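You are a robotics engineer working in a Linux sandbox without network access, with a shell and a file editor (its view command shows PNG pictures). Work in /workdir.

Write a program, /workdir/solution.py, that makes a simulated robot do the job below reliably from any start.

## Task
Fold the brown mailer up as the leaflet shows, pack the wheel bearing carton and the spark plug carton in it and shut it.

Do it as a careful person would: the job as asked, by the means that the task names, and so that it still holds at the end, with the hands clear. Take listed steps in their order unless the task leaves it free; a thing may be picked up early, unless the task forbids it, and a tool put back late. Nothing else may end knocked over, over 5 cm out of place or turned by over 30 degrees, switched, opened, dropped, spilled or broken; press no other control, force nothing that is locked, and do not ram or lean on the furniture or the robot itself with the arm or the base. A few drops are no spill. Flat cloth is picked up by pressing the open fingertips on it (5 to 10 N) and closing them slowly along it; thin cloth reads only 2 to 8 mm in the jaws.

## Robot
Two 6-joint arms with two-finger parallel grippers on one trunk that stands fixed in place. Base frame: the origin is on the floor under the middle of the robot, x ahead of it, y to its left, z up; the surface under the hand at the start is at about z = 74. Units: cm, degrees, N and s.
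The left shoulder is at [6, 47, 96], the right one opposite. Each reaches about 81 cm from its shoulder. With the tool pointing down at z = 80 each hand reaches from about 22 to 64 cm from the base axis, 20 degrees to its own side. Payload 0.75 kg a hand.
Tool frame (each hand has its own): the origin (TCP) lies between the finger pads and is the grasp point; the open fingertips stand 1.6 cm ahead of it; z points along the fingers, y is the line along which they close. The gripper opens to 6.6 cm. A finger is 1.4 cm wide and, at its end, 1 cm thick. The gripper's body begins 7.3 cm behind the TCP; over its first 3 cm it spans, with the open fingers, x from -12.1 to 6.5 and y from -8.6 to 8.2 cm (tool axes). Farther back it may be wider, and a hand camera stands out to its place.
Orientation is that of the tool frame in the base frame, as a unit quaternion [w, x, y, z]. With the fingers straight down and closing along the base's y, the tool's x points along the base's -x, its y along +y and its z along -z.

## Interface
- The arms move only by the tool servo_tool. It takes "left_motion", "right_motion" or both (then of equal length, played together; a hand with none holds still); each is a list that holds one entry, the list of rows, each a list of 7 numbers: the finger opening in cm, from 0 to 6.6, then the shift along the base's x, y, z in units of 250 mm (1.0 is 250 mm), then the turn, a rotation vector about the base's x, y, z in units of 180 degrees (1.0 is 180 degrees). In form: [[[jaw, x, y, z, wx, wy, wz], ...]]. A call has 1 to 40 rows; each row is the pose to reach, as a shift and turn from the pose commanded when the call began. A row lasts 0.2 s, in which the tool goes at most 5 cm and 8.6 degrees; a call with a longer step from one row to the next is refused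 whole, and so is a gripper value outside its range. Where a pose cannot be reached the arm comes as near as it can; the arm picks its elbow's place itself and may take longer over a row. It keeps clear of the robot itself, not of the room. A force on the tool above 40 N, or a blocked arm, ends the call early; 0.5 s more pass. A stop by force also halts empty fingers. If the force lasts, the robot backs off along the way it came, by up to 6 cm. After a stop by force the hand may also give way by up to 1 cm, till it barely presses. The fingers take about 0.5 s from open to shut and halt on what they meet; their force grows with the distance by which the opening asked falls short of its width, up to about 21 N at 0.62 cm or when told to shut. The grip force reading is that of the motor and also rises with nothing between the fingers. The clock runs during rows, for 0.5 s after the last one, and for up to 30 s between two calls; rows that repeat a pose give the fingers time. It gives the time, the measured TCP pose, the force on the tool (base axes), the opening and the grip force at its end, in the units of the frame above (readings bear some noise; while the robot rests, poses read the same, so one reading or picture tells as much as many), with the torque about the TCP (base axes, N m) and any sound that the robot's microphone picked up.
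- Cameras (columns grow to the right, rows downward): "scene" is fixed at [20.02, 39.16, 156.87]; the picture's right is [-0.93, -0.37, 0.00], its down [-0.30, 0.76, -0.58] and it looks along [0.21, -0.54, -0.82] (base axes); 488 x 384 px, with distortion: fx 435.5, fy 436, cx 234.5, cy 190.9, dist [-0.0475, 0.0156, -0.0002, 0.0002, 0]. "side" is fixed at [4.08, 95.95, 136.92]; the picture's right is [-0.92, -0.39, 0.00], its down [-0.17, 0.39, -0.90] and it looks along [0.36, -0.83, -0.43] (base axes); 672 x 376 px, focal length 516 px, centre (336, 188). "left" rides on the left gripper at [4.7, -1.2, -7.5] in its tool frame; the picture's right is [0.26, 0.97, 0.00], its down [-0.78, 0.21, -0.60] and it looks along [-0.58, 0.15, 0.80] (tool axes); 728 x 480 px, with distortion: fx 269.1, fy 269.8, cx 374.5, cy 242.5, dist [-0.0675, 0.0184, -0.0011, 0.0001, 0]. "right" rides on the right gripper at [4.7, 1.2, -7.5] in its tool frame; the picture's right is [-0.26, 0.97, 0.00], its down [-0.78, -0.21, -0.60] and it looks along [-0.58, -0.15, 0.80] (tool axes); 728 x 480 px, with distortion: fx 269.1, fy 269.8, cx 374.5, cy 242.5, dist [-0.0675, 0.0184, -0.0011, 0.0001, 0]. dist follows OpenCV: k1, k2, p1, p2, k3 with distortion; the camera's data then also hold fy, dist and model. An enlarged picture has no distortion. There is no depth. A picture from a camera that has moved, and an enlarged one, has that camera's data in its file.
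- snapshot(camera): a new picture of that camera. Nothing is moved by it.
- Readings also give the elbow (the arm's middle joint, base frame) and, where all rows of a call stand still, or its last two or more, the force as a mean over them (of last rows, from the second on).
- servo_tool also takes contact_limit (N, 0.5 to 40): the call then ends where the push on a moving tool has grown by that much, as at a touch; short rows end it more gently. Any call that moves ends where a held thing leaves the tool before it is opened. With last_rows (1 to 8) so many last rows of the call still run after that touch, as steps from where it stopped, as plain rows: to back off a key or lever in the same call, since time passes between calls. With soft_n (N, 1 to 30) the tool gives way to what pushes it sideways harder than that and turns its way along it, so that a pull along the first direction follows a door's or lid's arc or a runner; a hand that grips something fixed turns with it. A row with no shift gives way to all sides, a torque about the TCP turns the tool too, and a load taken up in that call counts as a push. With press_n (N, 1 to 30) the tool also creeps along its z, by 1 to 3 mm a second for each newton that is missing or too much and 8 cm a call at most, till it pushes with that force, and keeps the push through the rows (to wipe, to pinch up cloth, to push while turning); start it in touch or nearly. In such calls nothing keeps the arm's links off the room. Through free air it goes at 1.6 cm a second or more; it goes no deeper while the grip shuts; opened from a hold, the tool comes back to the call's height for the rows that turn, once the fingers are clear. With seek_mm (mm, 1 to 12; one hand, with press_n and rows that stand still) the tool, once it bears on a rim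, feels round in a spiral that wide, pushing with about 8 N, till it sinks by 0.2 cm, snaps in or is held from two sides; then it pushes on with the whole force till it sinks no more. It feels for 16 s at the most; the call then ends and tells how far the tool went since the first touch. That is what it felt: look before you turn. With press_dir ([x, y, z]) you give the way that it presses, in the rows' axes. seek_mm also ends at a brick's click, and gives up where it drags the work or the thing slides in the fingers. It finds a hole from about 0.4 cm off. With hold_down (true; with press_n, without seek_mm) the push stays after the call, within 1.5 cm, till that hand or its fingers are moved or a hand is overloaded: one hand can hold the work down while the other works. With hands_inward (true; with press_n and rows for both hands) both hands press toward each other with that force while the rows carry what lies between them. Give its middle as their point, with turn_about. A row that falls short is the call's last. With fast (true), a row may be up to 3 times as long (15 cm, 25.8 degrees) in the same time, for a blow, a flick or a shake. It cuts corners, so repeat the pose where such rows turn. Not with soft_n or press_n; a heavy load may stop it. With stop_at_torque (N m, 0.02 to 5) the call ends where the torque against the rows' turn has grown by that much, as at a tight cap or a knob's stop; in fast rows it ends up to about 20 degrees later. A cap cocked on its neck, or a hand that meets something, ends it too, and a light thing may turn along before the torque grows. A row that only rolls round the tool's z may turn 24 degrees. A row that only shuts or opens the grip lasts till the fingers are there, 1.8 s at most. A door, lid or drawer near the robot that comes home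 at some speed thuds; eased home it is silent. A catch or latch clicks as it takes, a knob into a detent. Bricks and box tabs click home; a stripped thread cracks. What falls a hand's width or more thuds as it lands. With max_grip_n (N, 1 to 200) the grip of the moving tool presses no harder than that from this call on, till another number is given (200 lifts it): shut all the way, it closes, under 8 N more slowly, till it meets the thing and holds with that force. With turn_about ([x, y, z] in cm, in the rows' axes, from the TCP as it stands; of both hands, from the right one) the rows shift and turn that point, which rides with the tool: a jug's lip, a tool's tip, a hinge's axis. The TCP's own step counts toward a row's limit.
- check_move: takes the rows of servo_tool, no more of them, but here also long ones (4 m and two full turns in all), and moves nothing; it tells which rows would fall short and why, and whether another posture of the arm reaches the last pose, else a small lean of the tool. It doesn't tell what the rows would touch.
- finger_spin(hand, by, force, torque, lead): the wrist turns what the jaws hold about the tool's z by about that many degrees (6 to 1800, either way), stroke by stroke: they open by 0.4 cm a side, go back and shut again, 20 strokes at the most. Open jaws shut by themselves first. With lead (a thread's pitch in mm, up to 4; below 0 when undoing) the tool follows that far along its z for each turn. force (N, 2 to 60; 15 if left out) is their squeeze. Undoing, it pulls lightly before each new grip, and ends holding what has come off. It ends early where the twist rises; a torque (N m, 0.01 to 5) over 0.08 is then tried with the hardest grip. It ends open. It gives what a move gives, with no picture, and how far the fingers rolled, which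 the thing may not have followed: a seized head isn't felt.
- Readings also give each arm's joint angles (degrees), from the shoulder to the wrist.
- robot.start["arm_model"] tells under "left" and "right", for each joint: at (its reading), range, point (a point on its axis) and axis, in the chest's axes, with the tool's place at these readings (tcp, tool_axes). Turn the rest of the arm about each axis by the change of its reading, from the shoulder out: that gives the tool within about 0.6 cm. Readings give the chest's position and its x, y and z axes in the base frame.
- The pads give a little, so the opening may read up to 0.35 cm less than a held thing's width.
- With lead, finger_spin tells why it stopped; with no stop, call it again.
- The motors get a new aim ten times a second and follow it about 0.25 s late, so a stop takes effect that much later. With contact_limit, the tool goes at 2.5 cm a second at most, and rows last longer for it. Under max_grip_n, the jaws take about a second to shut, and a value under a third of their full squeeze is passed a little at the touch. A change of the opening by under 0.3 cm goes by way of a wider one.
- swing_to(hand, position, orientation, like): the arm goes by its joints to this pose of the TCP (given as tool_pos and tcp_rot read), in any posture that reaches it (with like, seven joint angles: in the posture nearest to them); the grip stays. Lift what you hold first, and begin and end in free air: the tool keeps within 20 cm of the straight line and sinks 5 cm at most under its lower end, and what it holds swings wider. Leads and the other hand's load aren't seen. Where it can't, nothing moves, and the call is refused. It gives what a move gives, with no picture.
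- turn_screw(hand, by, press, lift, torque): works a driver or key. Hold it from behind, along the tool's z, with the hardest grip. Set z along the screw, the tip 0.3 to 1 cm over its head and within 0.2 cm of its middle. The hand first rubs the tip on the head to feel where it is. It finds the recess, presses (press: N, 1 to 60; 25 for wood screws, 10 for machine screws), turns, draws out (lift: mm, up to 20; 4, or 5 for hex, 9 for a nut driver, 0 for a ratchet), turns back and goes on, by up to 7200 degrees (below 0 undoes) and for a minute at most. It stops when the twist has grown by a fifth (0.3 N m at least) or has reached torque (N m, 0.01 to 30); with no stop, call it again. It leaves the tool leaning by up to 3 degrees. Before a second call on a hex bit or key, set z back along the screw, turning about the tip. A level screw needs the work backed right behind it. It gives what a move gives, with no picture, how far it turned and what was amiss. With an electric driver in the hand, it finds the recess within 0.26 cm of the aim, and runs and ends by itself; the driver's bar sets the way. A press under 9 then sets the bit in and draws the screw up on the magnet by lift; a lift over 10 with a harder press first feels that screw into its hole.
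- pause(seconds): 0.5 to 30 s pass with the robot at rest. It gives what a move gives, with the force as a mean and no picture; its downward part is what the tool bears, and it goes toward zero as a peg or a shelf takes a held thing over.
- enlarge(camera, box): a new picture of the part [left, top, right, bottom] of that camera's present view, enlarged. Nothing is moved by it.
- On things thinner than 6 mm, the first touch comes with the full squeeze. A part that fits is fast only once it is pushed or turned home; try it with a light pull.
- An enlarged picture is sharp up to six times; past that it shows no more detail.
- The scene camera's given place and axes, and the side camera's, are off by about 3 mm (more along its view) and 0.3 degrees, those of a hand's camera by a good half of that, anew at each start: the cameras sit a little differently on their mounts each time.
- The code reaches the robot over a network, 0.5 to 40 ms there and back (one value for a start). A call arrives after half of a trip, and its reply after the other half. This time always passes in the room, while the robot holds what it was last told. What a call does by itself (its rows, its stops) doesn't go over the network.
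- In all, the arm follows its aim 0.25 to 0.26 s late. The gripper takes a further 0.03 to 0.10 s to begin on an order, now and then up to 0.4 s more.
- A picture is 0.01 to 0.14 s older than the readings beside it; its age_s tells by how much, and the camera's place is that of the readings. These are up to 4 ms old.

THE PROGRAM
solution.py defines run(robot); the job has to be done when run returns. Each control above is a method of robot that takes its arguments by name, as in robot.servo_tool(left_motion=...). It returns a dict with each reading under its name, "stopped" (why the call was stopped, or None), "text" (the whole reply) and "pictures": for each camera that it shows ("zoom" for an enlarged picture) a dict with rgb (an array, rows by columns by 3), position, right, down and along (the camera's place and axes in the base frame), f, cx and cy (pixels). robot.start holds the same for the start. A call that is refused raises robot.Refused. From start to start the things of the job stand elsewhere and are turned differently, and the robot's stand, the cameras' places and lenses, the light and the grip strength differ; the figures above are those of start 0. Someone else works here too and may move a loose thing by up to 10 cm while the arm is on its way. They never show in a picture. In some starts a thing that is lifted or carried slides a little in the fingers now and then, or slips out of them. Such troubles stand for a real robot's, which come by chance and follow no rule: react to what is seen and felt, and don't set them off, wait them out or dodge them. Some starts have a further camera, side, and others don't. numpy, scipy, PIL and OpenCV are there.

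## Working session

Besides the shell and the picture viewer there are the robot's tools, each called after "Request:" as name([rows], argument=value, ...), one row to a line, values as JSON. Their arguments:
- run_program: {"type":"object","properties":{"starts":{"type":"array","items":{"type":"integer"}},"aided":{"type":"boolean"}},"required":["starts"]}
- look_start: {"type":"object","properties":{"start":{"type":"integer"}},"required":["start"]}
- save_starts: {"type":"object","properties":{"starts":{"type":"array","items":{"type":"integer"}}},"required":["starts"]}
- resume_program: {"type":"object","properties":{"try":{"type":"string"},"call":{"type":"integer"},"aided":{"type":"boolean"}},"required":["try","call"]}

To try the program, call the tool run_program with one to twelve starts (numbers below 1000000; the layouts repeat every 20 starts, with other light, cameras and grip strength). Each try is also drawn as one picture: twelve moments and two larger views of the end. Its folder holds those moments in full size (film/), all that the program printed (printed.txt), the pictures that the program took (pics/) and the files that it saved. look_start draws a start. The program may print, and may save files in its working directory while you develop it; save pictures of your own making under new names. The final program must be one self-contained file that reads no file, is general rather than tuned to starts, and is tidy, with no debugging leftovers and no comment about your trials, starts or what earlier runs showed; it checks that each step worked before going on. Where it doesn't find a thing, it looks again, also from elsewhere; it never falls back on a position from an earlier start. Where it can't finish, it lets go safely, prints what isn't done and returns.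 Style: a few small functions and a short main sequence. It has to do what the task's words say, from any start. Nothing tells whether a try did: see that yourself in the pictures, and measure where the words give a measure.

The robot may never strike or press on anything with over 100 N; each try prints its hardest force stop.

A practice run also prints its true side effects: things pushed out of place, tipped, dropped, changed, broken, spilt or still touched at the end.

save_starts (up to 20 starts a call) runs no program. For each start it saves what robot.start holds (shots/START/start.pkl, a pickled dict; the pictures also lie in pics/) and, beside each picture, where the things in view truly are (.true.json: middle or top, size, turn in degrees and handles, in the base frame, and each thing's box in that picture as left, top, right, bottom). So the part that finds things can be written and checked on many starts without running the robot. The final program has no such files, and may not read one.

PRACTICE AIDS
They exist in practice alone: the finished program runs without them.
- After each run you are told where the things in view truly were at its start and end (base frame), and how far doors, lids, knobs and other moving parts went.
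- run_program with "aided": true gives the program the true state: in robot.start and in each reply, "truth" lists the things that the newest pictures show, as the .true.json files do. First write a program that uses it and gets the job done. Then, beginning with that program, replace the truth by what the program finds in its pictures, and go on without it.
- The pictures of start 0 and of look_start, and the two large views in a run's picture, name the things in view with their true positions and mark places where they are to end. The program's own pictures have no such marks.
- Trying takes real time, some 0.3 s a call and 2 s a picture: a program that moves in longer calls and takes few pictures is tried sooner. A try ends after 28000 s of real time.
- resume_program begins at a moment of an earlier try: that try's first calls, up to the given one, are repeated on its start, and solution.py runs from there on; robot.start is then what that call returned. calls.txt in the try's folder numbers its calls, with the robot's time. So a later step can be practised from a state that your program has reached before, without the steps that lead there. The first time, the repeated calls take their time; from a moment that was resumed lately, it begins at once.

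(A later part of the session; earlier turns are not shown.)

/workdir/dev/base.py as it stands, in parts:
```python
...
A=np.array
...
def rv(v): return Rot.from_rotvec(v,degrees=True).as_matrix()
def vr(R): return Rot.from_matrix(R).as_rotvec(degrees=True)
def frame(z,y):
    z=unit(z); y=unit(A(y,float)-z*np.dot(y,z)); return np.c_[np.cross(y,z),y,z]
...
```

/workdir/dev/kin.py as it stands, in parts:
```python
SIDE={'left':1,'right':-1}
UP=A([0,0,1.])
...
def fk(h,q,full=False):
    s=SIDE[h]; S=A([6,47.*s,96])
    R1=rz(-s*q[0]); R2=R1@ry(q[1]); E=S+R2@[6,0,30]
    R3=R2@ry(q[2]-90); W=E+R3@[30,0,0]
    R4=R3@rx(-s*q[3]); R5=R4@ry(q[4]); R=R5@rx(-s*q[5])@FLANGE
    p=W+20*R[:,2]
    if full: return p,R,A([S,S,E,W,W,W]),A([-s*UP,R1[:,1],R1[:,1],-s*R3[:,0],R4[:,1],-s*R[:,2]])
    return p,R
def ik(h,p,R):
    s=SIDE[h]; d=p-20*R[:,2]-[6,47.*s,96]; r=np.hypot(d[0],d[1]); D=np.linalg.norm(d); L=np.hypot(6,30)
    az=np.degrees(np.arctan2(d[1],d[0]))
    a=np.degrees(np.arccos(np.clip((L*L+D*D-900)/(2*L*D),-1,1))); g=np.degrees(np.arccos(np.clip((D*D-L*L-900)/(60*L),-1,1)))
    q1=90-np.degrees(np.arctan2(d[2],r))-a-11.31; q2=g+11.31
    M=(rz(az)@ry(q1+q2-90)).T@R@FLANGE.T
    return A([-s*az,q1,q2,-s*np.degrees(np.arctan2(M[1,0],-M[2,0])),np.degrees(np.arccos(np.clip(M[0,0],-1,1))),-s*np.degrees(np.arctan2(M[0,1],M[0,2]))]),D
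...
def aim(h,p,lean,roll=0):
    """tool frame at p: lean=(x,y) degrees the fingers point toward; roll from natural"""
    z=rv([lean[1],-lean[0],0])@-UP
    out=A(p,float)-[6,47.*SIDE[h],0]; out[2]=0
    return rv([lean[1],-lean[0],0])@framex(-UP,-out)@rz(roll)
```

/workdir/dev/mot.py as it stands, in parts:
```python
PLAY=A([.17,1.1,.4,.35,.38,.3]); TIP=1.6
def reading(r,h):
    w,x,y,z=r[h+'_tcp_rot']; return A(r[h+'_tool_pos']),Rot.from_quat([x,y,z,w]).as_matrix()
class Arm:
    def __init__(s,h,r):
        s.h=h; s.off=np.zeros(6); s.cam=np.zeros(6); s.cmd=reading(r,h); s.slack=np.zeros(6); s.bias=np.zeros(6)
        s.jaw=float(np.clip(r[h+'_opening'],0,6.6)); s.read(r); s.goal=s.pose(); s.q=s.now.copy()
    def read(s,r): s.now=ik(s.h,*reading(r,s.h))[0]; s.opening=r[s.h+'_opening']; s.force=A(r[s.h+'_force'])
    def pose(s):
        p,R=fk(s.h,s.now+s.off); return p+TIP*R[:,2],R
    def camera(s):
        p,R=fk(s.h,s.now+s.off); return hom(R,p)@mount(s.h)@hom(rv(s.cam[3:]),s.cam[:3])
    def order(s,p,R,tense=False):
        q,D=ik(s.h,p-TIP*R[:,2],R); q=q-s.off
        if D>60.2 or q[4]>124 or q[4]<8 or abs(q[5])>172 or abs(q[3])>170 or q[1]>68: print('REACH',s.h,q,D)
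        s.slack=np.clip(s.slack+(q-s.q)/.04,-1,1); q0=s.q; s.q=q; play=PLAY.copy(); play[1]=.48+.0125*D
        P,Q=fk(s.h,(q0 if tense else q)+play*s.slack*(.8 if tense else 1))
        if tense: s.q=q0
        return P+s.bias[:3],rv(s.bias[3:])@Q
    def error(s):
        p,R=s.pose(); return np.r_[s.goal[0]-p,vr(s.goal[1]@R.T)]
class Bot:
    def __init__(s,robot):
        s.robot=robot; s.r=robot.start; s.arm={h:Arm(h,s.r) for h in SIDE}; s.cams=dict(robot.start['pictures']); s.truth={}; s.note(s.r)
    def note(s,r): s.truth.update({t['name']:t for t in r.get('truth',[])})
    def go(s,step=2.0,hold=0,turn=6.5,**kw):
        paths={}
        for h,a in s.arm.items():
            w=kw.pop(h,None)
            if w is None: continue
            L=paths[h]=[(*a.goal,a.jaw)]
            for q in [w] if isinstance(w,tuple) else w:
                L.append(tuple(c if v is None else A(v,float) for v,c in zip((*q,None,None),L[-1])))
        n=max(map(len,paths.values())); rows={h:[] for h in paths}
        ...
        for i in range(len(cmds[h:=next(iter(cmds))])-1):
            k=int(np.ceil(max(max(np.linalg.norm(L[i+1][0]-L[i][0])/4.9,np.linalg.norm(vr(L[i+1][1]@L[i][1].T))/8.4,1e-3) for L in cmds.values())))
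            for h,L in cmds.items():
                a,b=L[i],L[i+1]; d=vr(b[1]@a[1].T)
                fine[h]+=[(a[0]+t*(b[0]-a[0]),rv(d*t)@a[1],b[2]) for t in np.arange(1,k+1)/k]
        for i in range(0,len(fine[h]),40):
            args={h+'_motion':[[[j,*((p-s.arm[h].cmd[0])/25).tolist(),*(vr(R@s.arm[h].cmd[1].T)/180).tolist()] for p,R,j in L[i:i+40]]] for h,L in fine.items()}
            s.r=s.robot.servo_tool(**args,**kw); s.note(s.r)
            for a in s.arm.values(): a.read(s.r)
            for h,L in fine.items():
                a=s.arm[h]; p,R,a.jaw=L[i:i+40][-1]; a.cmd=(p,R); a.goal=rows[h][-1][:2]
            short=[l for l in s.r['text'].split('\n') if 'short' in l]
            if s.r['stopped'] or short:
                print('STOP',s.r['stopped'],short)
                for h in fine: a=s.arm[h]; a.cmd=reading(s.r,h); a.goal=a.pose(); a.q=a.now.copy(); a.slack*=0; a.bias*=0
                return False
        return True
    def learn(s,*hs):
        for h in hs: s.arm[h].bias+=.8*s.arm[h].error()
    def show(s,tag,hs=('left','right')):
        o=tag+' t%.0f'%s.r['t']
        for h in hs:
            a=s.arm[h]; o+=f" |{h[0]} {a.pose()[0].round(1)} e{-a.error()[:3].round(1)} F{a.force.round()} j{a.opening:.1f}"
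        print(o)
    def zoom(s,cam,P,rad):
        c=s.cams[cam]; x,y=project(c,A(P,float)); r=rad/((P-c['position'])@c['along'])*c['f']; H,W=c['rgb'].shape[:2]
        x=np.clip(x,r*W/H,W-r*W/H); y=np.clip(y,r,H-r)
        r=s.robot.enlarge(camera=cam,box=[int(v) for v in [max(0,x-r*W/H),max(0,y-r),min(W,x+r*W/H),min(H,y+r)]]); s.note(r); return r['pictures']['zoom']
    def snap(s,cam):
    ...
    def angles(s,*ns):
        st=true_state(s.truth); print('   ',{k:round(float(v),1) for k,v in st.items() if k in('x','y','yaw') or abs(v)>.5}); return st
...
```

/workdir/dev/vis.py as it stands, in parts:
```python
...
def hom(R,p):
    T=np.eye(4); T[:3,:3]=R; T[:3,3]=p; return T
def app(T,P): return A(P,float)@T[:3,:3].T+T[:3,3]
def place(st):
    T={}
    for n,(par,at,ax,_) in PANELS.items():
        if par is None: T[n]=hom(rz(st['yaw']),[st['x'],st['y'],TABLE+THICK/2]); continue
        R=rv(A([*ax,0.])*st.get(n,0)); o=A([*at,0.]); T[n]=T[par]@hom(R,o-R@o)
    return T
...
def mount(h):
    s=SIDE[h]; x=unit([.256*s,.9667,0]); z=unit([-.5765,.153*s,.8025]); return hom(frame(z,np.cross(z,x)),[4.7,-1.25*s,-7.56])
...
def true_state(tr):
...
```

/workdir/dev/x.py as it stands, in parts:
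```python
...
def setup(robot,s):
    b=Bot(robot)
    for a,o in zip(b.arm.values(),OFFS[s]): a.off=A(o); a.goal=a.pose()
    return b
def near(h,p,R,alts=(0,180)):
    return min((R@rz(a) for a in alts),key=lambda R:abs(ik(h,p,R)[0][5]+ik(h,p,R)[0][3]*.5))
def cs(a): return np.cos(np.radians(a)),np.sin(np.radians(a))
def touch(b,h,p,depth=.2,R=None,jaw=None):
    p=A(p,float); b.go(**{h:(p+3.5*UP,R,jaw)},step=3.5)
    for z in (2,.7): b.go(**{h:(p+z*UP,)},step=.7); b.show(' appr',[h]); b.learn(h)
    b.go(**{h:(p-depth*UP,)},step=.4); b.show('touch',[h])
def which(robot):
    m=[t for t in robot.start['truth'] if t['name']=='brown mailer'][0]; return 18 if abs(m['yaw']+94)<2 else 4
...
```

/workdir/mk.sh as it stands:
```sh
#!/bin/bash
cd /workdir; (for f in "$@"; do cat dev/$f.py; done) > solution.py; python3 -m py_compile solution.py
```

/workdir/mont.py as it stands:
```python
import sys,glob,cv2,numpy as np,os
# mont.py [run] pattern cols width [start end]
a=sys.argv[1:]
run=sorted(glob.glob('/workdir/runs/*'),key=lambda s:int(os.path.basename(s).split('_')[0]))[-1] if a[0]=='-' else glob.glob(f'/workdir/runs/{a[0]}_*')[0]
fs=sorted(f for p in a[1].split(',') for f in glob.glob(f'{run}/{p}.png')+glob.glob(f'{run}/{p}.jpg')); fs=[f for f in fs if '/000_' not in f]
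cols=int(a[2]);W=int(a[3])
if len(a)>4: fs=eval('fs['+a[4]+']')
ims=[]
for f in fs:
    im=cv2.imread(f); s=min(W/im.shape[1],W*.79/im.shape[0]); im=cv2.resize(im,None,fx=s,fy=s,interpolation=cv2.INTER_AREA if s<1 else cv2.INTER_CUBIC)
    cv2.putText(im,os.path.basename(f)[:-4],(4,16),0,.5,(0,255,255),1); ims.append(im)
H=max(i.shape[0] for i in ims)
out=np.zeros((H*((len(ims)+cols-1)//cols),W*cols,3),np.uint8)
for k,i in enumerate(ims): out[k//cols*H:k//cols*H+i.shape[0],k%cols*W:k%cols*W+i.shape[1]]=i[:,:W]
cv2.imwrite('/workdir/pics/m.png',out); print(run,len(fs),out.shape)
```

```bash
cd /workdir && python3 - <<'E'
s=open('dev/mot.py').read()
a=s.index('PLAY=');b=s.index('class Bot')
s='''TIP=1.6
def reading(r,h):
    w,x,y,z=r[h+'_tcp_rot']; return A(r[h+'_tool_pos']),Rot.from_quat([x,y,z,w]).as_matrix()
class Arm:
    def __init__(s,h,r):
        s.h=h; s.off=np.zeros(6); s.cam=np.zeros(6); s.cmd=reading(r,h); s.slack=np.zeros(6); s.free=True
        s.jaw=float(np.clip(r[h+'_opening'],0,6.6)); s.read(r,1); s.goal=s.pose(); s.q=s.now.copy()
    def lag(s,q,slack):
        r=np.hypot(*(fk(s.h,q,True)[2][3]-[6,47*SIDE[s.h],0])[:2])
        return A([.2,.34+.019*r,.42,.18,.3,.22])*slack-A([0,.06+.0305*r,.27,0,0,0])
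    def read(s,r,gain):
        s.now=q=ik(s.h,*reading(r,s.h))[0]; s.opening=r[s.h+'_opening']; s.force=A(r[s.h+'_force']); s.grip=r[s.h+'_finger_force']
        _,_,O,axes=fk(s.h,q,True); s.tau=t=((np.cross((O[3]-O)/100,s.force)+r[s.h+'_torque'])*axes).sum(1)
        slack=s.slack.copy(); slack[1]=(.8-t[1])*.5/(.34+.019*np.hypot(*(O[3]-O[0])[:2])); slack[2]=(.1-t[2])/1.3; slack[4]=-t[4]/.29
        s.seen=slack; p,R=fk(s.h,q+s.lag(q,slack)); s.drift=np.r_[p-s.cmd[0],vr(R@s.cmd[1].T)]
        s.cmd=(s.cmd[0]+gain*s.drift[:3],rv(gain*s.drift[3:])@s.cmd[1])
    def pose(s):
        p,R=fk(s.h,s.now+s.off); return p+TIP*R[:,2],R
    def camera(s):
        p,R=fk(s.h,s.now+s.off); return hom(R,p)@mount(s.h)@hom(rv(s.cam[3:]),s.cam[:3])
    def order(s,p,R,tense=False):
        q,D=ik(s.h,p-TIP*R[:,2],R); q=q-s.off
        if D>60.2 or q[4]>124 or q[4]<8 or abs(q[5])>172 or abs(q[3])>170 or q[1]>68: print('REACH',s.h,q,D)
        slack=np.clip(s.slack+(q-s.q)/.05,-1,1)
        if tense: return fk(s.h,s.q+s.lag(s.q,slack*.85+s.slack*.15))
        s.slack=slack; s.q=q
        return fk(s.h,q+s.lag(q,slack))
    def error(s):
        p,R=s.pose(); return np.r_[s.goal[0]-p,vr(s.goal[1]@R.T)]
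'''+s[b:]
a=s.index("            for a in s.arm.values(): a.read(s.r)");b=s.index("    def show")
s=s[:a]+'''            short=[l for l in s.r['text'].split('\\n') if 'short' in l]; bad=bool(s.r['stopped'] or short)
            for h,a in s.arm.items():
                if h in fine:
                    p,R,a.jaw=fine[h][i:i+40][-1]; a.cmd=(p,R); a.goal=rows[h][-1][:2]; a.free=free
                    if bad: a.slack*=0
                    a.read(s.r,1 if bad else .5*free)
                    if free or bad: a.q=a.now.copy()
                    if bad: a.goal=a.pose()
                else: a.read(s.r,0)
            if bad: print('STOP',s.r['stopped'],short); return False
        return True
    def settle(s,*hs,tol=.1,n=3):
        for _ in range(n):
            todo={h:(None,) for h in hs if np.linalg.norm(s.arm[h].error()[:3])>tol}
            if todo: s.go(**todo)
'''+s[b:]
s=s.replace("def go(s,step=2.0,hold=0,turn=6.5,**kw):","def go(s,step=2.0,hold=0,turn=6.5,free=True,**kw):")
s=s.replace("e{-a.error()[:3].round(1)} F","e{-a.error()[:3].round(2)} d{a.drift[:3].round(1)} F")
open('dev/mot.py','w').write(s)
s=open('dev/x.py').read()
a=s.index('def touch');b=s.index('def which')
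s=s[:a]+'''def touch(b,h,p,depth=.2,R=None,jaw=None):
    p=A(p,float); b.go(**{h:(p+3*UP,R,jaw)},step=3.5)
    for z in (1.6,.7): b.go(**{h:(p+z*UP,)},step=.7); b.show(' appr',[h])
    b.go(**{h:(p-depth*UP,)},step=.4,free=False); b.show('touch',[h])
'''+s[b:s.index('def raw')]
open('dev/x.py','w').write(s)
E
cat > dev/e8.py <<'E'
def run(robot):
    b=setup(robot,18); a=b.arm['right']
    def state(z=True):
        global W,D,st
        b.zoom('scene',A([33,-3,77.]),20); st=b.angles(); M=place(st)['base']; W=lambda u,v,z:app(M,[u,v,z-THICK/2]); D=lambda *d:M[:3,:3]@d
    state()
    p=W(-2,0,3); touch(b,'left',W(-2,0,.16),0,aim('left',p,(0,0)),0)
    for d in (.1,.2,.3,.4,.5,.6): b.go(left=(W(-2,0,.16-d),),free=False); b.show(f' {d}',['left']); print(b.r['left_torque'],b.arm['left'].tau)
    state()
    jaw=6.; edge=20.62; v0=2.5; tilt=3
    c,s=cs(tilt); p=W(edge,v0,3); R=near('right',p,frame(D(-s,0,-c),D(1,0,0))); sg=np.sign(R[:,1]@D(1,0,0)); o=lambda j:-R[:,1]*sg*j/2
    def rep(t):
        st=true_state(b.truth); p,Q=a.pose(); f=app(np.linalg.inv(place(st)['base']),p+Q[:,1]*sg*a.opening/2)+[0,0,.08]
        print(' ',t,'t%.0f'%b.r['t'],f,a.opening,a.grip,a.force.round(),st['outerR'],st['topR'],st['innerR'],'y%.2f'%st['y'])
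    touch(b,'right',W(edge+.3,v0,0)+o(jaw),.1,R,jaw); rep('down')
    b.go(right=(W(edge-.35,v0,-.1)+o(4.7),None,4.7),free=False); rep('push')
    for z in (.3,.7,1.2,2,3,4):
        u=8.58+np.sqrt(12.04**2-z*z)-.45-.05*z
        b.go(right=(W(u,v0,z)+o(4.7),),step=.3,free=False); rep(z)
    state()
    b.go(right=[(W(edge+1,v0,4)+o(4.7),),(W(edge+3,v0,6),None,0)]); state()
    if st['outerR']+st['topR']<3: return
    for ang in (45,75,100,130):
        def at(t,off=0): c,s=cs(t); return W(8.58+4.6*c+(1+off)*s,0,4.6*s-(1+off)*c*.5)
        p=W(15,0,3); R=near('right',p,frame(D(-.5,0,-1),D(1,0,0)))
        b.go(right=[(W(23,0,2),R,0),(W(18,0,.8),)]); 
        b.go(right=[(at(t),) for t in np.arange(max(st['outerR'],25),ang+1,10)],step=1); b.show('fold',['right']); state()
        b.go(right=[(at(t),) for t in np.arange(ang,24,-15)]+[(W(20,0,1),)],step=1); state()
    robot.pause(seconds=20); state()
    print('\n'*1500)
E
./mk.sh base kin vis mot x e8
```

```text
(no output)
```

Request:
run_program(starts=[18], aided=true)

```text
start 18: the program ran to its end; ended at 27 s after 26 calls; force stops 0; side effects: mailer is still touched; picture: runs/015_start18/film.png
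truly, at the start (base frame, cm): brown mailer middle [33.3, -0.6, 74.1], turned -94.0 degrees; wheel bearing carton middle [47.2, -22.3, 74.8], turned 144.0 degrees; brown mailer inside top [33.7, -0.6, 74.2], turned -94.0 degrees; spark plug carton middle [37.2, -27.0, 75.0], turned 60.0 degrees; brown mailer back wall middle [40.8, -1.1, 74.1], turned to -0.0 degrees (shut 90.0, open 0.0); brown mailer left outer wall middle [34.0, 10.9, 74.1], turned to -0.0 degrees (shut 90.0, open 0.0); brown mailer left back ear middle [41.3, 9.2, 74.1], turned to 0.0 degrees (shut 90.0, open 0.0); brown mailer right inner wall middle [32.1, -18.4, 74.1], turned to -0.0 degrees (shut 90.0, open 0.0); brown mailer front wall middle [25.8, -0.1, 74.1], turned to 0.0 degrees (shut 90.0, open 0.0); brown mailer left wall top middle [34.2, 14.1, 74.1], turned to -0.0 degrees (shut 90.0, open 0.0); brown mailer left front ear middle [26.6, 10.2, 74.1], turned to -0.0 degrees (shut 90.0, open 0.0); brown mailer right wall top middle [32.3, -15.3, 74.1], turned to -0.0 degrees (shut 90.0, open 0.0); brown mailer right lid wing middle [47.6, -11.5, 74.1], turned to 0.0 degrees (shut 90.0, open 0.0); brown mailer left inner wall middle [34.4, 17.2, 74.1], turned to -0.0 degrees (shut 90.0, open 0.0); brown mailer lid middle [48.2, -1.6, 74.1], turned to -0.0 degrees (shut 90.0, open 0.0); brown mailer right back ear middle [39.9, -11.4, 74.1], turned to 0.0 degrees (shut 90.0, open 0.0)
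truly, at the end (base frame, cm): brown mailer middle [33.4, -0.6, 74.1], turned -94.0 degrees; wheel bearing carton middle [47.2, -22.3, 74.8], turned 144.0 degrees; brown mailer inside top [33.8, -0.6, 74.2], turned -94.0 degrees; spark plug carton middle [37.2, -27.0, 75.0], turned 60.0 degrees; brown mailer front wall middle [25.9, -0.1, 74.1], turned to 0.1 degrees (shut 90.0, open 0.0); brown mailer back wall middle [40.9, -1.1, 74.1], turned to 0.0 degrees (shut 90.0, open 0.0); brown mailer left outer wall middle [34.1, 10.9, 74.1], turned to 0.1 degrees (shut 90.0, open 0.0); brown mailer right inner wall middle [32.2, -18.4, 74.3], turned to 1.2 degrees (shut 90.0, open 0.0); brown mailer left front ear middle [26.7, 10.2, 74.1], turned to 0.0 degrees (shut 90.0, open 0.0); brown mailer left back ear middle [41.4, 9.2, 74.1], turned to 0.0 degrees (shut 90.0, open 0.0); brown mailer right wall top middle [32.4, -15.3, 74.1], turned to 1.1 degrees (shut 90.0, open 0.0); brown mailer left wall top middle [34.3, 14.1, 74.1], turned to -0.0 degrees (shut 90.0, open 0.0); brown mailer right outer wall middle [32.6, -12.1, 74.1], turned to 0.3 degrees (shut 90.0, open 0.0); brown mailer right front ear middle [25.4, -10.4, 74.1], turned to 0.0 degrees (shut 90.0, open 0.0); brown mailer right back ear middle [40.1, -11.4, 74.1], turned to 0.0 degrees (shut 90.0, open 0.0); brown mailer lid middle [48.3, -1.6, 74.1], turned to -0.0 degrees (shut 90.0, open 0.0)
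truly, parts that move: brown mailer back wall turns from 90 (shut) to 0 (open) degrees: -0 at the start, -0 to -0 on the way, 0 at the end; brown mailer left outer wall turns from 90 (shut) to 0 (open) degrees: -0 at the start, -0 to 0.1 on the way, 0.1 at the end; brown mailer left back ear turns from 90 (shut) to 0 (open) degrees: 0 at the start, 0 to 0 on the way, 0 at the end; brown mailer right inner wall turns from 90 (shut) to 0 (open) degrees: -0 at the start, -0.2 to 1.2 on the way, 1.2 at the end; brown mailer front wall turns from 90 (shut) to 0 (open) degrees: 0 at the start, 0 to 0.1 on the way, 0.1 at the end; brown mailer left wall top turns from 90 (shut) to 0 (open) degrees: -0 at the start, -0 to -0 on the way, -0 at the end; brown mailer left front ear turns from 90 (shut) to 0 (open) degrees: -0 at the start, -0 to -0 on the way, 0 at the end; brown mailer right wall top turns from 90 (shut) to 0 (open) degrees: -0 at the start, -0.2 to 1.1 on the way, 1.1 at the end
    {'x': 33.3, 'y': -0.6, 'yaw': -93.7}
 appr t4 |l [33.5  1.4 75.6] e[ 0.11  0.05 -0.14] d[ 0.1  0.  -0.2] F[ 1. -4.  4.] j0.0
 appr t5 |l [33.3  1.4 74.8] e[-0.08  0.05 -0.07] d[-0.1  0.  -0.1] F[ 1. -1.  5.] j0.0
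touch t6 |l [33.4  1.5 74.2] e[0.01 0.09 0.01] d[-0.   0.1 -0. ] F[ 2. -4.  4.] j0.0
 0.1 t7 |l [33.4  1.5 74.1] e[0.01 0.1  0.08] d[-0.1  0.3 -0.6] F[-3.  3.  7.] j0.0
[0.25, 0.27, 0.06] [ 0.19 -3.35 -0.85  0.12  0.35  0.05]
 0.2 t8 |l [33.4  1.5 74.1] e[0.01 0.11 0.18] d[-0.4  0.7 -1.2] F[ 2. -2.  9.] j0.0
[0.35, 0.14, 0.01] [-0.3  -4.48 -2.42 -0.05  0.37  0.01]
 0.3 t8 |l [33.4  1.5 74.1] e[0.01 0.1  0.27] d[-0.4  0.8 -1.4] F[ 1. -0. 10.] j0.0
[0.4, 0.16, 0.02] [-0.28 -5.05 -2.35 -0.05  0.43  0.02]
 0.4 t9 |l [33.4  1.5 74.1] e[0.01 0.1  0.37] d[-0.5  0.9 -1.6] F[-1.  1. 12.] j0.0
[0.42, 0.18, -0.02] [ 0.22 -5.66 -2.33 -0.06  0.45 -0.02]
 0.5 t10 |l [33.4  1.5 74.1] e[0.02 0.1  0.47] d[-0.5  1.  -1.6] F[-1.  1. 12.] j0.0
[0.43, 0.12, -0.02] [ 0.3  -5.89 -2.41 -0.11  0.43 -0.02]
 0.6 t11 |l [33.4  1.5 74.1] e[0.02 0.09 0.57] d[-0.4  0.8 -1.5] F[-8. 12. 13.] j0.0
[0.34, 0.16, -0.01] [ 0.53 -6.38 -0.87 -0.04  0.37 -0.01]
    {'x': 33.3, 'y': -0.6, 'yaw': -93.8}
 appr t14 |r [ 34.5 -18.6  75.8] e[-0.03  0.09  0.  ] d[-0.1  0.  -0.1] F[2. 3. 5.] j6.0
 appr t15 |r [ 34.6 -18.7  74.8] e[ 0.05 -0.03 -0.05] d[ 0.1 -0.  -0. ] F[ 0. -0.  4.] j6.0
touch t16 |r [ 34.5 -18.7  74.1] e[-0.12 -0.08  0.05] d[-0.1 -0.  -0.2] F[-2. -4.  7.] j6.0
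  down t16 [20.94  2.36 -0.05] 5.98 0.2 [-2. -4.  7.] 0.0 -0.0 -0.0 y-0.68
  push t18 [20.69  2.34 -0.07] 4.81 3.5 [-3. -6. 11.] 0.2 -0.2 -0.2 y-0.58
  0.3 t19 [20.69  2.44  0.19] 4.77 3.0 [-1. -5. -9.] 1.3 -0.0 -0.1 y-0.58
  0.7 t20 [20.39  2.41  0.8 ] 4.69 0.0 [-3. -2. -7.] 0.3 1.1 1.2 y-0.58
  1.2 t21 [20.15  2.51  1.29] 4.69 0.0 [-1. -1. -8.] 0.3 1.1 1.2 y-0.57
  2 t22 [20.02  2.41  2.12] 4.69 0.1 [-3. -3. -9.] 0.3 1.1 1.2 y-0.58
  3 t24 [19.75  2.4   3.13] 4.69 0.0 [-2. -3. -8.] 0.3 1.1 1.2 y-0.59
  4 t26 [19.37  2.39  4.1 ] 4.69 0.0 [-2. -3. -8.] 0.3 1.1 1.2 y-0.59
    {'x': 33.4, 'y': -0.6, 'yaw': -93.7, 'innerR': 1.2, 'topR': 1.1}
    {'x': 33.4, 'y': -0.6, 'yaw': -93.7, 'innerR': 1.2, 'topR': 1.1}
```

```bash
cd /workdir && cat > p.sh <<'E'
#!/bin/bash
# p.sh [run] : printed text of last (or given) run
d=$(ls -d /workdir/runs/${1:-[0-9]}* | sort -V | tail -1); echo $d; grep -v '^$' $d/printed.txt | cut -c1-${2:-200}
E
chmod +x p.sh; ./p.sh; python3 mont.py - 'pics/*' 4 400
```

```text
/workdir/runs/015_start18
    {'x': 33.3, 'y': -0.6, 'yaw': -93.7}
 appr t4 |l [33.5  1.4 75.6] e[ 0.11  0.05 -0.14] d[ 0.1  0.  -0.2] F[ 1. -4.  4.] j0.0
 appr t5 |l [33.3  1.4 74.8] e[-0.08  0.05 -0.07] d[-0.1  0.  -0.1] F[ 1. -1.  5.] j0.0
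touch t6 |l [33.4  1.5 74.2] e[0.01 0.09 0.01] d[-0.   0.1 -0. ] F[ 2. -4.  4.] j0.0
 0.1 t7 |l [33.4  1.5 74.1] e[0.01 0.1  0.08] d[-0.1  0.3 -0.6] F[-3.  3.  7.] j0.0
[0.25, 0.27, 0.06] [ 0.19 -3.35 -0.85  0.12  0.35  0.05]
 0.2 t8 |l [33.4  1.5 74.1] e[0.01 0.11 0.18] d[-0.4  0.7 -1.2] F[ 2. -2.  9.] j0.0
[0.35, 0.14, 0.01] [-0.3  -4.48 -2.42 -0.05  0.37  0.01]
 0.3 t8 |l [33.4  1.5 74.1] e[0.01 0.1  0.27] d[-0.4  0.8 -1.4] F[ 1. -0. 10.] j0.0
[0.4, 0.16, 0.02] [-0.28 -5.05 -2.35 -0.05  0.43  0.02]
 0.4 t9 |l [33.4  1.5 74.1] e[0.01 0.1  0.37] d[-0.5  0.9 -1.6] F[-1.  1. 12.] j0.0
[0.42, 0.18, -0.02] [ 0.22 -5.66 -2.33 -0.06  0.45 -0.02]
 0.5 t10 |l [33.4  1.5 74.1] e[0.02 0.1  0.47] d[-0.5  1.  -1.6] F[-1.  1. 12.] j0.0
[0.43, 0.12, -0.02] [ 0.3  -5.89 -2.41 -0.11  0.43 -0.02]
 0.6 t11 |l [33.4  1.5 74.1] e[0.02 0.09 0.57] d[-0.4  0.8 -1.5] F[-8. 12. 13.] j0.0
[0.34, 0.16, -0.01] [ 0.53 -6.38 -0.87 -0.04  0.37 -0.01]
    {'x': 33.3, 'y': -0.6, 'yaw': -93.8}
 appr t14 |r [ 34.5 -18.6  75.8] e[-0.03  0.09  0.  ] d[-0.1  0.  -0.1] F[2. 3. 5.] j6.0
 appr t15 |r [ 34.6 -18.7  74.8] e[ 0.05 -0.03 -0.05] d[ 0.1 -0.  -0. ] F[ 0. -0.  4.] j6.0
touch t16 |r [ 34.5 -18.7  74.1] e[-0.12 -0.08  0.05] d[-0.1 -0.  -0.2] F[-2. -4.  7.] j6.0
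  down t16 [20.94  2.36 -0.05] 5.98 0.2 [-2. -4.  7.] 0.0 -0.0 -0.0 y-0.68
  push t18 [20.69  2.34 -0.07] 4.81 3.5 [-3. -6. 11.] 0.2 -0.2 -0.2 y-0.58
  0.3 t19 [20.69  2.44  0.19] 4.77 3.0 [-1. -5. -9.] 1.3 -0.0 -0.1 y-0.58
  0.7 t20 [20.39  2.41  0.8 ] 4.69 0.0 [-3. -2. -7.] 0.3 1.1 1.2 y-0.58
  1.2 t21 [20.15  2.51  1.29] 4.69 0.0 [-1. -1. -8.] 0.3 1.1 1.2 y-0.57
  2 t22 [20.02  2.41  2.12] 4.69 0.1 [-3. -3. -9.] 0.3 1.1 1.2 y-0.58
  3 t24 [19.75  2.4   3.13] 4.69 0.0 [-2. -3. -8.] 0.3 1.1 1.2 y-0.59
  4 t26 [19.37  2.39  4.1 ] 4.69 0.0 [-2. -3. -8.] 0.3 1.1 1.2 y-0.59
    {'x': 33.4, 'y': -0.6, 'yaw': -93.7, 'innerR': 1.2, 'topR': 1.1}
    {'x': 33.4, 'y': -0.6, 'yaw': -93.7, 'innerR': 1.2, 'topR': 1.1}
/workdir/runs/015_start18 4 (316, 1600, 3)
```

```bash
cd /workdir && python3 - <<'E'
s=open('dev/x.py').read()
s=s.replace("; b.show(' appr',[h])","").replace("; b.show('touch',[h])","")
open('dev/x.py','w').write(s)
E
cat > dev/e8.py <<'E'
def run(robot):
    b=setup(robot,18); a=b.arm['right']
    def state(z=True):
        global W,D,st
        if z: b.zoom('scene',A([33,-3,77.]),20)
        st=b.angles(); M=place(st)['base']; W=lambda u,v,z:app(M,[u,v,z-THICK/2]); D=lambda *d:M[:3,:3]@d
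    state()
    p=W(-2,0,3); touch(b,'left',W(-2,0,.16),.5,aim('left',p,(0,0)),0)
    state()
    jaw=6.; edge=20.62; v0=2.5; tilt=3
    c,s=cs(tilt); p=W(edge,v0,3); R=near('right',p,frame(D(-s,0,-c),D(1,0,0))); sg=np.sign(R[:,1]@D(1,0,0)); o=lambda j:-R[:,1]*sg*j/2
    def rep(t):
        st=true_state(b.truth); p,Q=a.pose(); f=app(np.linalg.inv(place(st)['base']),p+Q[:,1]*sg*a.opening/2)+[0,0,.08]
        e=app(np.linalg.inv(place(st)['base'])@place(st)['innerR'],[edge,0,0])
        print(' ',t,'t%.0f'%b.r['t'],f,e[::2],a.opening,a.grip,st['outerR'],st['topR'],st['innerR'],'y%.2f'%st['y']); return e[2]
    for pre,zs in ((.35,(.2,.3,.4,.5,.6,.7,.85,1)),(.35,(.3,.5,.7,.9,1.2,1.5,2,3)),(.7,(.5,1,1.5,2,3,4)),(.5,(3,4,5))):
        print('==',pre); state(False)
        touch(b,'right',W(edge+.4,v0,0)+o(jaw),.1,R,jaw); rep('down')
        b.go(right=(W(edge-pre,v0,-.1)+o(4.5-pre),None,4.5-pre),free=False); rep('push')
        for z in zs:
            u=8.58+np.sqrt(12.04**2-z*z)-pre-.03*z
            b.go(right=(W(u,v0,z)+o(4.5-pre),),step=.5,free=False); e=rep(z)
            if e<z-1: break
        b.go(right=[(W(edge+1,v0,z)+o(4.5-pre),),(W(edge+2,v0,z+3)+o(jaw),None,jaw)]); state()
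        if st['outerR']+st['topR']>5: break
    else: print('\n'*1500); return
    for ang in (45,75,100,130):
        def at(t,off=0): c,s=cs(t); return W(8.58+4.6*c+(1+off)*s,0,4.6*s-(1+off)*c*.5)
        p=W(15,0,3); R=near('right',p,frame(D(-.5,0,-1),D(1,0,0)))
        b.go(right=[(W(23,0,2),R,0),(W(23,0,.9),),(W(18,0,.9),)]); 
        b.go(right=[(at(t),) for t in np.arange(max(st['outerR'],25),ang+1,10)],step=1); b.show('fold',['right']); state()
        b.go(right=[(at(t),) for t in np.arange(ang,24,-15)]+[(W(20,0,1),)],step=1); state()
    robot.pause(seconds=20); state()
    print('\n'*1500)
E
sed -i 's/print(.\\n.\*1500)/pad()/' dev/e8.py; echo "def pad(): print(' \n'*1200)" >> dev/x.py
./mk.sh base kin vis mot x e8
```

```text
(no output)
```

Request:
run_program(starts=[18], aided=true)

```text
start 18: the program ran to its end; ended at 65 s after 59 calls; force stops 0; side effects: mailer is still touched; picture: runs/016_start18/film.png
truly, at the start (base frame, cm): brown mailer middle [33.3, -0.6, 74.1], turned -94.0 degrees; wheel bearing carton middle [47.2, -22.3, 74.8], turned 144.0 degrees; brown mailer inside top [33.7, -0.6, 74.2], turned -94.0 degrees; spark plug carton middle [37.2, -27.0, 75.0], turned 60.0 degrees; brown mailer back wall middle [40.8, -1.1, 74.1], turned to -0.0 degrees (shut 90.0, open 0.0); brown mailer left outer wall middle [34.0, 10.9, 74.1], turned to -0.0 degrees (shut 90.0, open 0.0); brown mailer left back ear middle [41.3, 9.2, 74.1], turned to 0.0 degrees (shut 90.0, open 0.0); brown mailer right inner wall middle [32.1, -18.4, 74.1], turned to -0.0 degrees (shut 90.0, open 0.0); brown mailer front wall middle [25.8, -0.1, 74.1], turned to 0.0 degrees (shut 90.0, open 0.0); brown mailer left wall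 top middle [34.2, 14.1, 74.1], turned to -0.0 degrees (shut 90.0, open 0.0); brown mailer left front ear middle [26.6, 10.2, 74.1], turned to -0.0 degrees (shut 90.0, open 0.0); brown mailer right wall top middle [32.3, -15.3, 74.1], turned to -0.0 degrees (shut 90.0, open 0.0); brown mailer right lid wing middle [47.6, -11.5, 74.1], turned to 0.0 degrees (shut 90.0, open 0.0); brown mailer left inner wall middle [34.4, 17.2, 74.1], turned to -0.0 degrees (shut 90.0, open 0.0); brown mailer lid middle [48.2, -1.6, 74.1], turned to -0.0 degrees (shut 90.0, open 0.0); brown mailer right back ear middle [39.9, -11.4, 74.1], turned to 0.0 degrees (shut 90.0, open 0.0)
truly, at the end (base frame, cm): brown mailer middle [33.6, 0.1, 74.1], turned -93.0 degrees; wheel bearing carton middle [47.2, -22.3, 74.8], turned 144.0 degrees; brown mailer inside top [34.0, 0.1, 74.2], turned -93.0 degrees; spark plug carton middle [37.2, -27.0, 75.0], turned 60.0 degrees; brown mailer front wall middle [26.1, 0.5, 74.1], turned to 0.3 degrees (shut 90.0, open 0.0); brown mailer back wall middle [41.2, -0.2, 74.1], turned to 0.0 degrees (shut 90.0, open 0.0); brown mailer right inner wall middle [32.8, -17.7, 74.4], turned to 1.7 degrees (shut 90.0, open 0.0); brown mailer left outer wall middle [34.2, 11.7, 74.1], turned to 0.3 degrees (shut 90.0, open 0.0); brown mailer right wall top middle [32.9, -14.6, 74.1], turned to 2.4 degrees (shut 90.0, open 0.0); brown mailer left front ear middle [26.7, 10.8, 74.1], turned to 0.0 degrees (shut 90.0, open 0.0); brown mailer left back ear middle [41.5, 10.1, 74.1], turned to 0.1 degrees (shut 90.0, open 0.0); brown mailer right outer wall middle [33.1, -11.4, 74.1], turned to 0.3 degrees (shut 90.0, open 0.0); brown mailer left wall top middle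 [34.3, 14.8, 74.1], turned to 0.0 degrees (shut 90.0, open 0.0); brown mailer right front ear middle [25.8, -9.8, 74.1], turned to -0.0 degrees (shut 90.0, open 0.0); brown mailer right back ear middle [40.5, -10.5, 74.1], turned to 0.2 degrees (shut 90.0, open 0.0); brown mailer lid middle [48.6, -0.6, 74.1], turned to -0.0 degrees (shut 90.0, open 0.0)
truly, parts that move: brown mailer back wall turns from 90 (shut) to 0 (open) degrees: -0 at the start, -0 to 0.1 on the way, 0 at the end; brown mailer left outer wall turns from 90 (shut) to 0 (open) degrees: -0 at the start, -0 to 0.4 on the way, 0.3 at the end; brown mailer left back ear turns from 90 (shut) to 0 (open) degrees: 0 at the start, 0 to 0.1 on the way, 0.1 at the end; brown mailer right inner wall turns from 90 (shut) to 0 (open) degrees: -0 at the start, -0 to 16.1 on the way, 1.7 at the end; brown mailer front wall turns from 90 (shut) to 0 (open) degrees: 0 at the start, 0 to 0.3 on the way, 0.3 at the end; brown mailer left wall top turns from 90 (shut) to 0 (open) degrees: -0 at the start, -0 to -0 on the way, 0 at the end; brown mailer left front ear turns from 90 (shut) to 0 (open) degrees: -0 at the start, -0 to -0 on the way, 0 at the end; brown mailer right wall top turns from 90 (shut) to 0 (open) degrees: -0 at the start, -0.2 to 17 on the way, 2.4 at the end
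 3.99 0.4 15.0 11.8 10.4 y0.12
    {'x': 33.6, 'y': 0.1, 'yaw': -92.7, 'innerR': 1.7, 'topR': 2.4}
```

```bash
cd /workdir && sed -i "s/grep -v '^\$'/grep -v '^ *\$'/" p.sh; ./p.sh
```

```text
/workdir/runs/016_start18
    {'x': 33.3, 'y': -0.6, 'yaw': -93.7}
    {'x': 33.3, 'y': -0.6, 'yaw': -93.8}
== 0.35
    {'x': 33.3, 'y': -0.6, 'yaw': -93.8}
  down t13 [20.95  2.53 -0.06] [20.62  0.  ] 5.99 0.0 0.0 -0.0 -0.0 y-0.69
  push t14 [20.73  2.46 -0.07] [20.62  0.04] 4.11 0.3 0.1 0.1 0.1 y-0.27
  0.2 t15 [20.72  2.44  0.29] [20.61  0.41] 4.12 0.7 1.7 0.3 0.2 y-0.27
  0.3 t16 [20.73  2.41  0.44] [20.62  0.21] 4.09 0.0 0.7 0.4 0.2 y-0.28
  0.4 t17 [20.66  2.42  0.58] [20.62  0.21] 4.09 0.0 0.7 0.4 0.2 y-0.29
  0.5 t18 [20.77  2.29  0.62] [20.62  0.21] 4.09 0.0 0.7 0.4 0.2 y-0.29
  0.6 t19 [20.71  2.28  0.67] [20.62  0.21] 4.09 0.0 0.7 0.4 0.2 y-0.30
  0.7 t20 [20.73  2.28  0.77] [20.62  0.21] 4.09 0.1 0.7 0.4 0.2 y-0.30
  0.85 t21 [20.62  2.41  1.  ] [20.62  0.21] 4.09 0.0 0.7 0.4 0.2 y-0.30
  1 t22 [20.52  2.33  1.15] [20.62  0.21] 4.09 0.0 0.7 0.4 0.2 y-0.31
    {'x': 33.4, 'y': -0.3, 'yaw': -93.3, 'outerR': 0.7}
== 0.35
    {'x': 33.4, 'y': -0.3, 'yaw': -93.3, 'outerR': 0.7}
  down t27 [20.98  2.43 -0.05] [20.62  0.21] 6.0 0.2 0.7 0.4 0.2 y-0.34
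  push t28 [20.68  2.47 -0.08] [20.62  0.19] 4.18 1.6 0.1 0.8 0.8 y-0.17
  0.3 t29 [20.69  2.49  0.31] [20.61  0.57] 4.15 1.3 1.9 0.9 0.8 y-0.17
  0.5 t30 [20.69  2.42  0.62] [20.59  0.84] 4.11 0.4 2.9 1.2 1.0 y-0.17
  0.7 t31 [20.68  2.41  0.77] [20.57  0.98] 4.17 0.5 2.9 1.9 1.7 y-0.17
  0.9 t32 [20.61  2.43  1.  ] [20.53  1.23] 4.16 2.2 1.7 4.3 4.2 y-0.16
  1.2 t33 [20.54  2.43  1.26] [20.45  1.47] 4.16 1.4 0.3 6.9 6.9 y-0.16
  1.5 t34 [20.47  2.44  1.63] [20.38  1.85] 4.15 1.4 1.7 7.4 7.3 y-0.16
  2 t35 [20.37  2.45  2.17] [20.26  2.39] 4.14 0.9 3.5 8.3 8.1 y-0.16
  3 t36 [20.13  2.35  3.19] [20.    3.44] 4.14 0.7 8.7 8.3 8.1 y-0.16
    {'x': 33.5, 'y': -0.2, 'yaw': -93.0}
== 0.7
    {'x': 33.5, 'y': -0.2, 'yaw': -93.0}
  down t42 [21.03  2.44 -0.06] [20.62  0.08] 6.04 0.1 0.0 0.3 0.5 y-0.16
  push t44 [20.69  2.46 -0.08] [20.62  0.07] 4.1 7.9 -0.0 -0.0 0.7 y-0.15
  0.5 t45 [20.65  2.46  0.17] [20.61  0.34] 3.96 3.9 0.0 1.7 1.6 y-0.14
  1 t46 [20.61  2.44  0.78] [20.55  0.93] 3.92 2.4 0.0 4.5 4.6 y-0.15
  1.5 t47 [20.52  2.45  1.23] [20.45  1.41] 3.92 2.7 -0.0 6.7 7.1 y-0.15
  2 t48 [20.33  2.46  1.9 ] [20.27  2.03] 3.91 1.9 -0.0 9.8 10.3 y-0.15
  3 t50 [19.85  2.46  3.01] [19.74  3.15] 3.88 1.0 0.0 16.3 15.8 y-0.14
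  4 t51 [19.47  2.48  4.01] [19.35  4.21] 3.87 1.0 5.1 17.0 16.1 y-0.14
    {'x': 33.6, 'y': -0.1, 'yaw': -93.0, 'innerR': 1.8, 'topR': 2.3}
== 0.5
    {'x': 33.6, 'y': -0.1, 'yaw': -93.0, 'innerR': 1.8, 'topR': 2.3}
  down t57 [21.08  2.48 -0.06] [20.6   0.47] 6.09 0.4 0.2 2.3 1.8 y-0.14
  push t58 [20.67  2.52 -0.08] [20.6   0.45] 4.16 5.7 -0.0 -0.2 4.8 y0.14
  3 t60 [20.09  2.35  3.  ] [19.98  3.48] 3.99 0.5 8.7 8.9 7.9 y0.14
  4 t62 [19.76  2.35  4.02] [19.62  4.35] 3.99 0.5 11.7 10.6 9.3 y0.14
  5 t63 [19.37  2.33  4.96] [19.22  5.17] 3.99 0.4 15.0 11.8 10.4 y0.12
    {'x': 33.6, 'y': 0.1, 'yaw': -92.7, 'innerR': 1.7, 'topR': 2.4}
```

```bash
cd /workdir && cat > dev/e8.py <<'E'
def run(robot):
    b=setup(robot,18); a=b.arm['right']
    def state(z=True,tag=''):
        global W,D,st
        if z: b.zoom('scene',A([33,-3,79.]),20)
        print(tag,'t%.0f'%b.r['t'],end=''); st=b.angles(); M=place(st)['base']; W=lambda u,v,z:app(M,[u,v,z-THICK/2]); D=lambda *d:M[:3,:3]@d
    state()
    p=W(-6,0,3); touch(b,'left',W(-6,0,.16),.5,aim('left',p,(5,-20)),0)
    state()
    jaw=6.6; edge=20.62; v0=2.5; tilt=3
    c,s=cs(tilt); p=W(edge,v0,3); R=near('right',p,frame(D(-s,0,-c),D(1,0,0))); sg=np.sign(R[:,1]@D(1,0,0)); o=lambda j:-R[:,1]*sg*j/2
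    def rep(t):
        st=true_state(b.truth); p,Q=a.pose(); f=app(np.linalg.inv(place(st)['base']),p+Q[:,1]*sg*a.opening/2)+[0,0,.08]
        e=app(np.linalg.inv(place(st)['base'])@place(st)['innerR'],[edge,0,0])
        print(' ',t,'t%.0f'%b.r['t'],f,e[::2],a.opening,a.grip,st['outerR'],st['topR'],st['innerR'],'y%.2f'%st['y']); return e[2]
    for pre in (.4,.4,.5,.5):
        print('==',pre); state(False); j=5.1-pre
        touch(b,'right',W(edge+.4,v0,0)+o(jaw),.1,R,jaw); rep('down')
        b.go(right=(W(edge-pre,v0,-.1)+o(j),None,j),free=False); rep('push')
        arc=lambda z:(W(8.58+np.sqrt(12.04**2-z*z)-pre-.07*z,v0,z)+o(j),)
        b.go(right=[arc(z) for z in (.5,1,2,3,4,5)],step=.5,free=False)
        if rep(5)>4: break
        b.go(right=[(W(edge+1,v0,5)+o(j),),(W(edge+2,v0,7)+o(jaw),None,jaw)]); state()
    else: pad(); return
    for z in (6,7,8): b.go(right=arc(z),step=.5); rep(z)
    for u,z in ((14,8),(12,7.5),(10.5,6),(9.5,4.5),(8.7,4.5)): b.go(right=(W(u,v0,z)+o(jaw),None,jaw),step=.7); rep((u,z))
    state()
    for u,z in ((10,4.5),(12,4),(14,3),(17,2),(22,2)): b.go(right=(W(u,v0,z)+o(jaw),None,jaw),step=.7); rep((u,z))
    b.go(right=(W(27,v0,8),None,0)); state()
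    p=W(15,0,3); R=near('right',p,frame(D(-.5,0,-1),D(1,0,0)))
    def at(t): c,s=cs(t); return W(8.58+4.6*c+.3*s,0,4.6*s-.3*c)
    for ang,wait in ((90,0),(90,20),(110,0),(130,0),(150,0),(170,0)):
        b.go(right=[(W(23,0,2),R,0),(W(20,0,1.2),)]); 
        b.go(right=[(at(t),) for t in np.arange(40,ang+1,10)],step=1)
        if wait: robot.pause(seconds=wait)
        state(tag=f'held {ang}')
        b.go(right=[(at(t),) for t in np.arange(ang,29,-15)]+[(W(20,0,1.2),)],step=1); state(tag='free')
    b.note(robot.pause(seconds=20)); state()
    pad()
E
./mk.sh base kin vis mot x e8
```

```text
(no output)
```

Request:
run_program(starts=[18], aided=true)

```text
start 18: the program ran to its end; ended at 154 s after 69 calls; force stops 0; side effects: mailer is still touched; mailer right inner is still touched; picture: runs/017_start18/film.png
truly, at the start (base frame, cm): brown mailer middle [33.3, -0.6, 74.1], turned -94.0 degrees; wheel bearing carton middle [47.2, -22.3, 74.8], turned 144.0 degrees; brown mailer inside top [33.7, -0.6, 74.2], turned -94.0 degrees; spark plug carton middle [37.2, -27.0, 75.0], turned 60.0 degrees; brown mailer back wall middle [40.8, -1.1, 74.1], turned to -0.0 degrees (shut 90.0, open 0.0); brown mailer left outer wall middle [34.0, 10.9, 74.1], turned to -0.0 degrees (shut 90.0, open 0.0); brown mailer left back ear middle [41.3, 9.2, 74.1], turned to 0.0 degrees (shut 90.0, open 0.0); brown mailer right inner wall middle [32.1, -18.4, 74.1], turned to -0.0 degrees (shut 90.0, open 0.0); brown mailer front wall middle [25.8, -0.1, 74.1], turned to 0.0 degrees (shut 90.0, open 0.0); brown mailer left wall top middle [34.2, 14.1, 74.1], turned to -0.0 degrees (shut 90.0, open 0.0); brown mailer left front ear middle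 [26.6, 10.2, 74.1], turned to -0.0 degrees (shut 90.0, open 0.0); brown mailer right wall top middle [32.3, -15.3, 74.1], turned to -0.0 degrees (shut 90.0, open 0.0); brown mailer right lid wing middle [47.6, -11.5, 74.1], turned to 0.0 degrees (shut 90.0, open 0.0); brown mailer left inner wall middle [34.4, 17.2, 74.1], turned to -0.0 degrees (shut 90.0, open 0.0); brown mailer lid middle [48.2, -1.6, 74.1], turned to -0.0 degrees (shut 90.0, open 0.0); brown mailer right back ear middle [39.9, -11.4, 74.1], turned to 0.0 degrees (shut 90.0, open 0.0)
truly, at the end (base frame, cm): brown mailer middle [34.4, 1.3, 74.1], turned -93.0 degrees; wheel bearing carton middle [47.2, -22.3, 74.8], turned 144.0 degrees; brown mailer inside top [34.8, 1.3, 74.2], turned -93.0 degrees; spark plug carton middle [37.2, -27.0, 75.0], turned 60.0 degrees; brown mailer right inner wall middle [33.3, -16.5, 74.7], turned to 0.9 degrees (shut 90.0, open 0.0); brown mailer right wall top middle [33.5, -13.4, 74.2], turned to 8.6 degrees (shut 90.0, open 0.0); brown mailer left outer wall middle [35.0, 12.8, 74.1], turned to 0.1 degrees (shut 90.0, open 0.0); brown mailer front wall middle [26.9, 1.7, 74.1], turned to 0.2 degrees (shut 90.0, open 0.0); brown mailer back wall middle [41.9, 0.8, 74.1], turned to 0.0 degrees (shut 90.0, open 0.0); brown mailer left front ear middle [27.6, 12.0, 74.1], turned to 0.3 degrees (shut 90.0, open 0.0); brown mailer right outer wall middle [33.7, -10.3, 74.1], turned to 0.2 degrees (shut 90.0, open 0.0); brown mailer left back ear middle [42.3, 11.1, 74.1], turned to 0.3 degrees (shut 90.0, open 0.0); brown mailer left wall top middle [35.2, 16.0, 74.1], turned to -0.1 degrees (shut 90.0, open 0.0); brown mailer right front ear middle [26.4,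 -8.6, 74.1], turned to 0.6 degrees (shut 90.0, open 0.0); brown mailer right back ear middle [41.1, -9.5, 74.1], turned to 0.0 degrees (shut 90.0, open 0.0); brown mailer left inner wall middle [35.4, 19.1, 74.1], turned to -0.0 degrees (shut 90.0, open 0.0)
truly, parts that move: brown mailer back wall turns from 90 (shut) to 0 (open) degrees: -0 at the start, -0 to 0.1 on the way, 0 at the end; brown mailer left outer wall turns from 90 (shut) to 0 (open) degrees: -0 at the start, -0 to 0.1 on the way, 0.1 at the end; brown mailer left back ear turns from 90 (shut) to 0 (open) degrees: 0 at the start, 0 to 0.4 on the way, 0.3 at the end; brown mailer right inner wall turns from 90 (shut) to 0 (open) degrees: -0 at the start, -0.8 to 14.6 on the way, 0.9 at the end; brown mailer front wall turns from 90 (shut) to 0 (open) degrees: 0 at the start, 0 to 0.3 on the way, 0.2 at the end; brown mailer left wall top turns from 90 (shut) to 0 (open) degrees: -0 at the start, -0.1 to -0 on the way, -0.1 at the end; brown mailer left front ear turns from 90 (shut) to 0 (open) degrees: -0 at the start, -0 to 0.4 on the way, 0.3 at the end; brown mailer right wall top turns from 90 (shut) to 0 (open) degrees: -0 at the start, -0 to 130.8 on the way, 8.6 at the end
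earR': 0.6}
 t133    {'x': 34.4, 'y': 1.3, 'yaw': -93.3, 'innerR': 0.9, 'topR': 8.6, 'fearR': 0.6}
```

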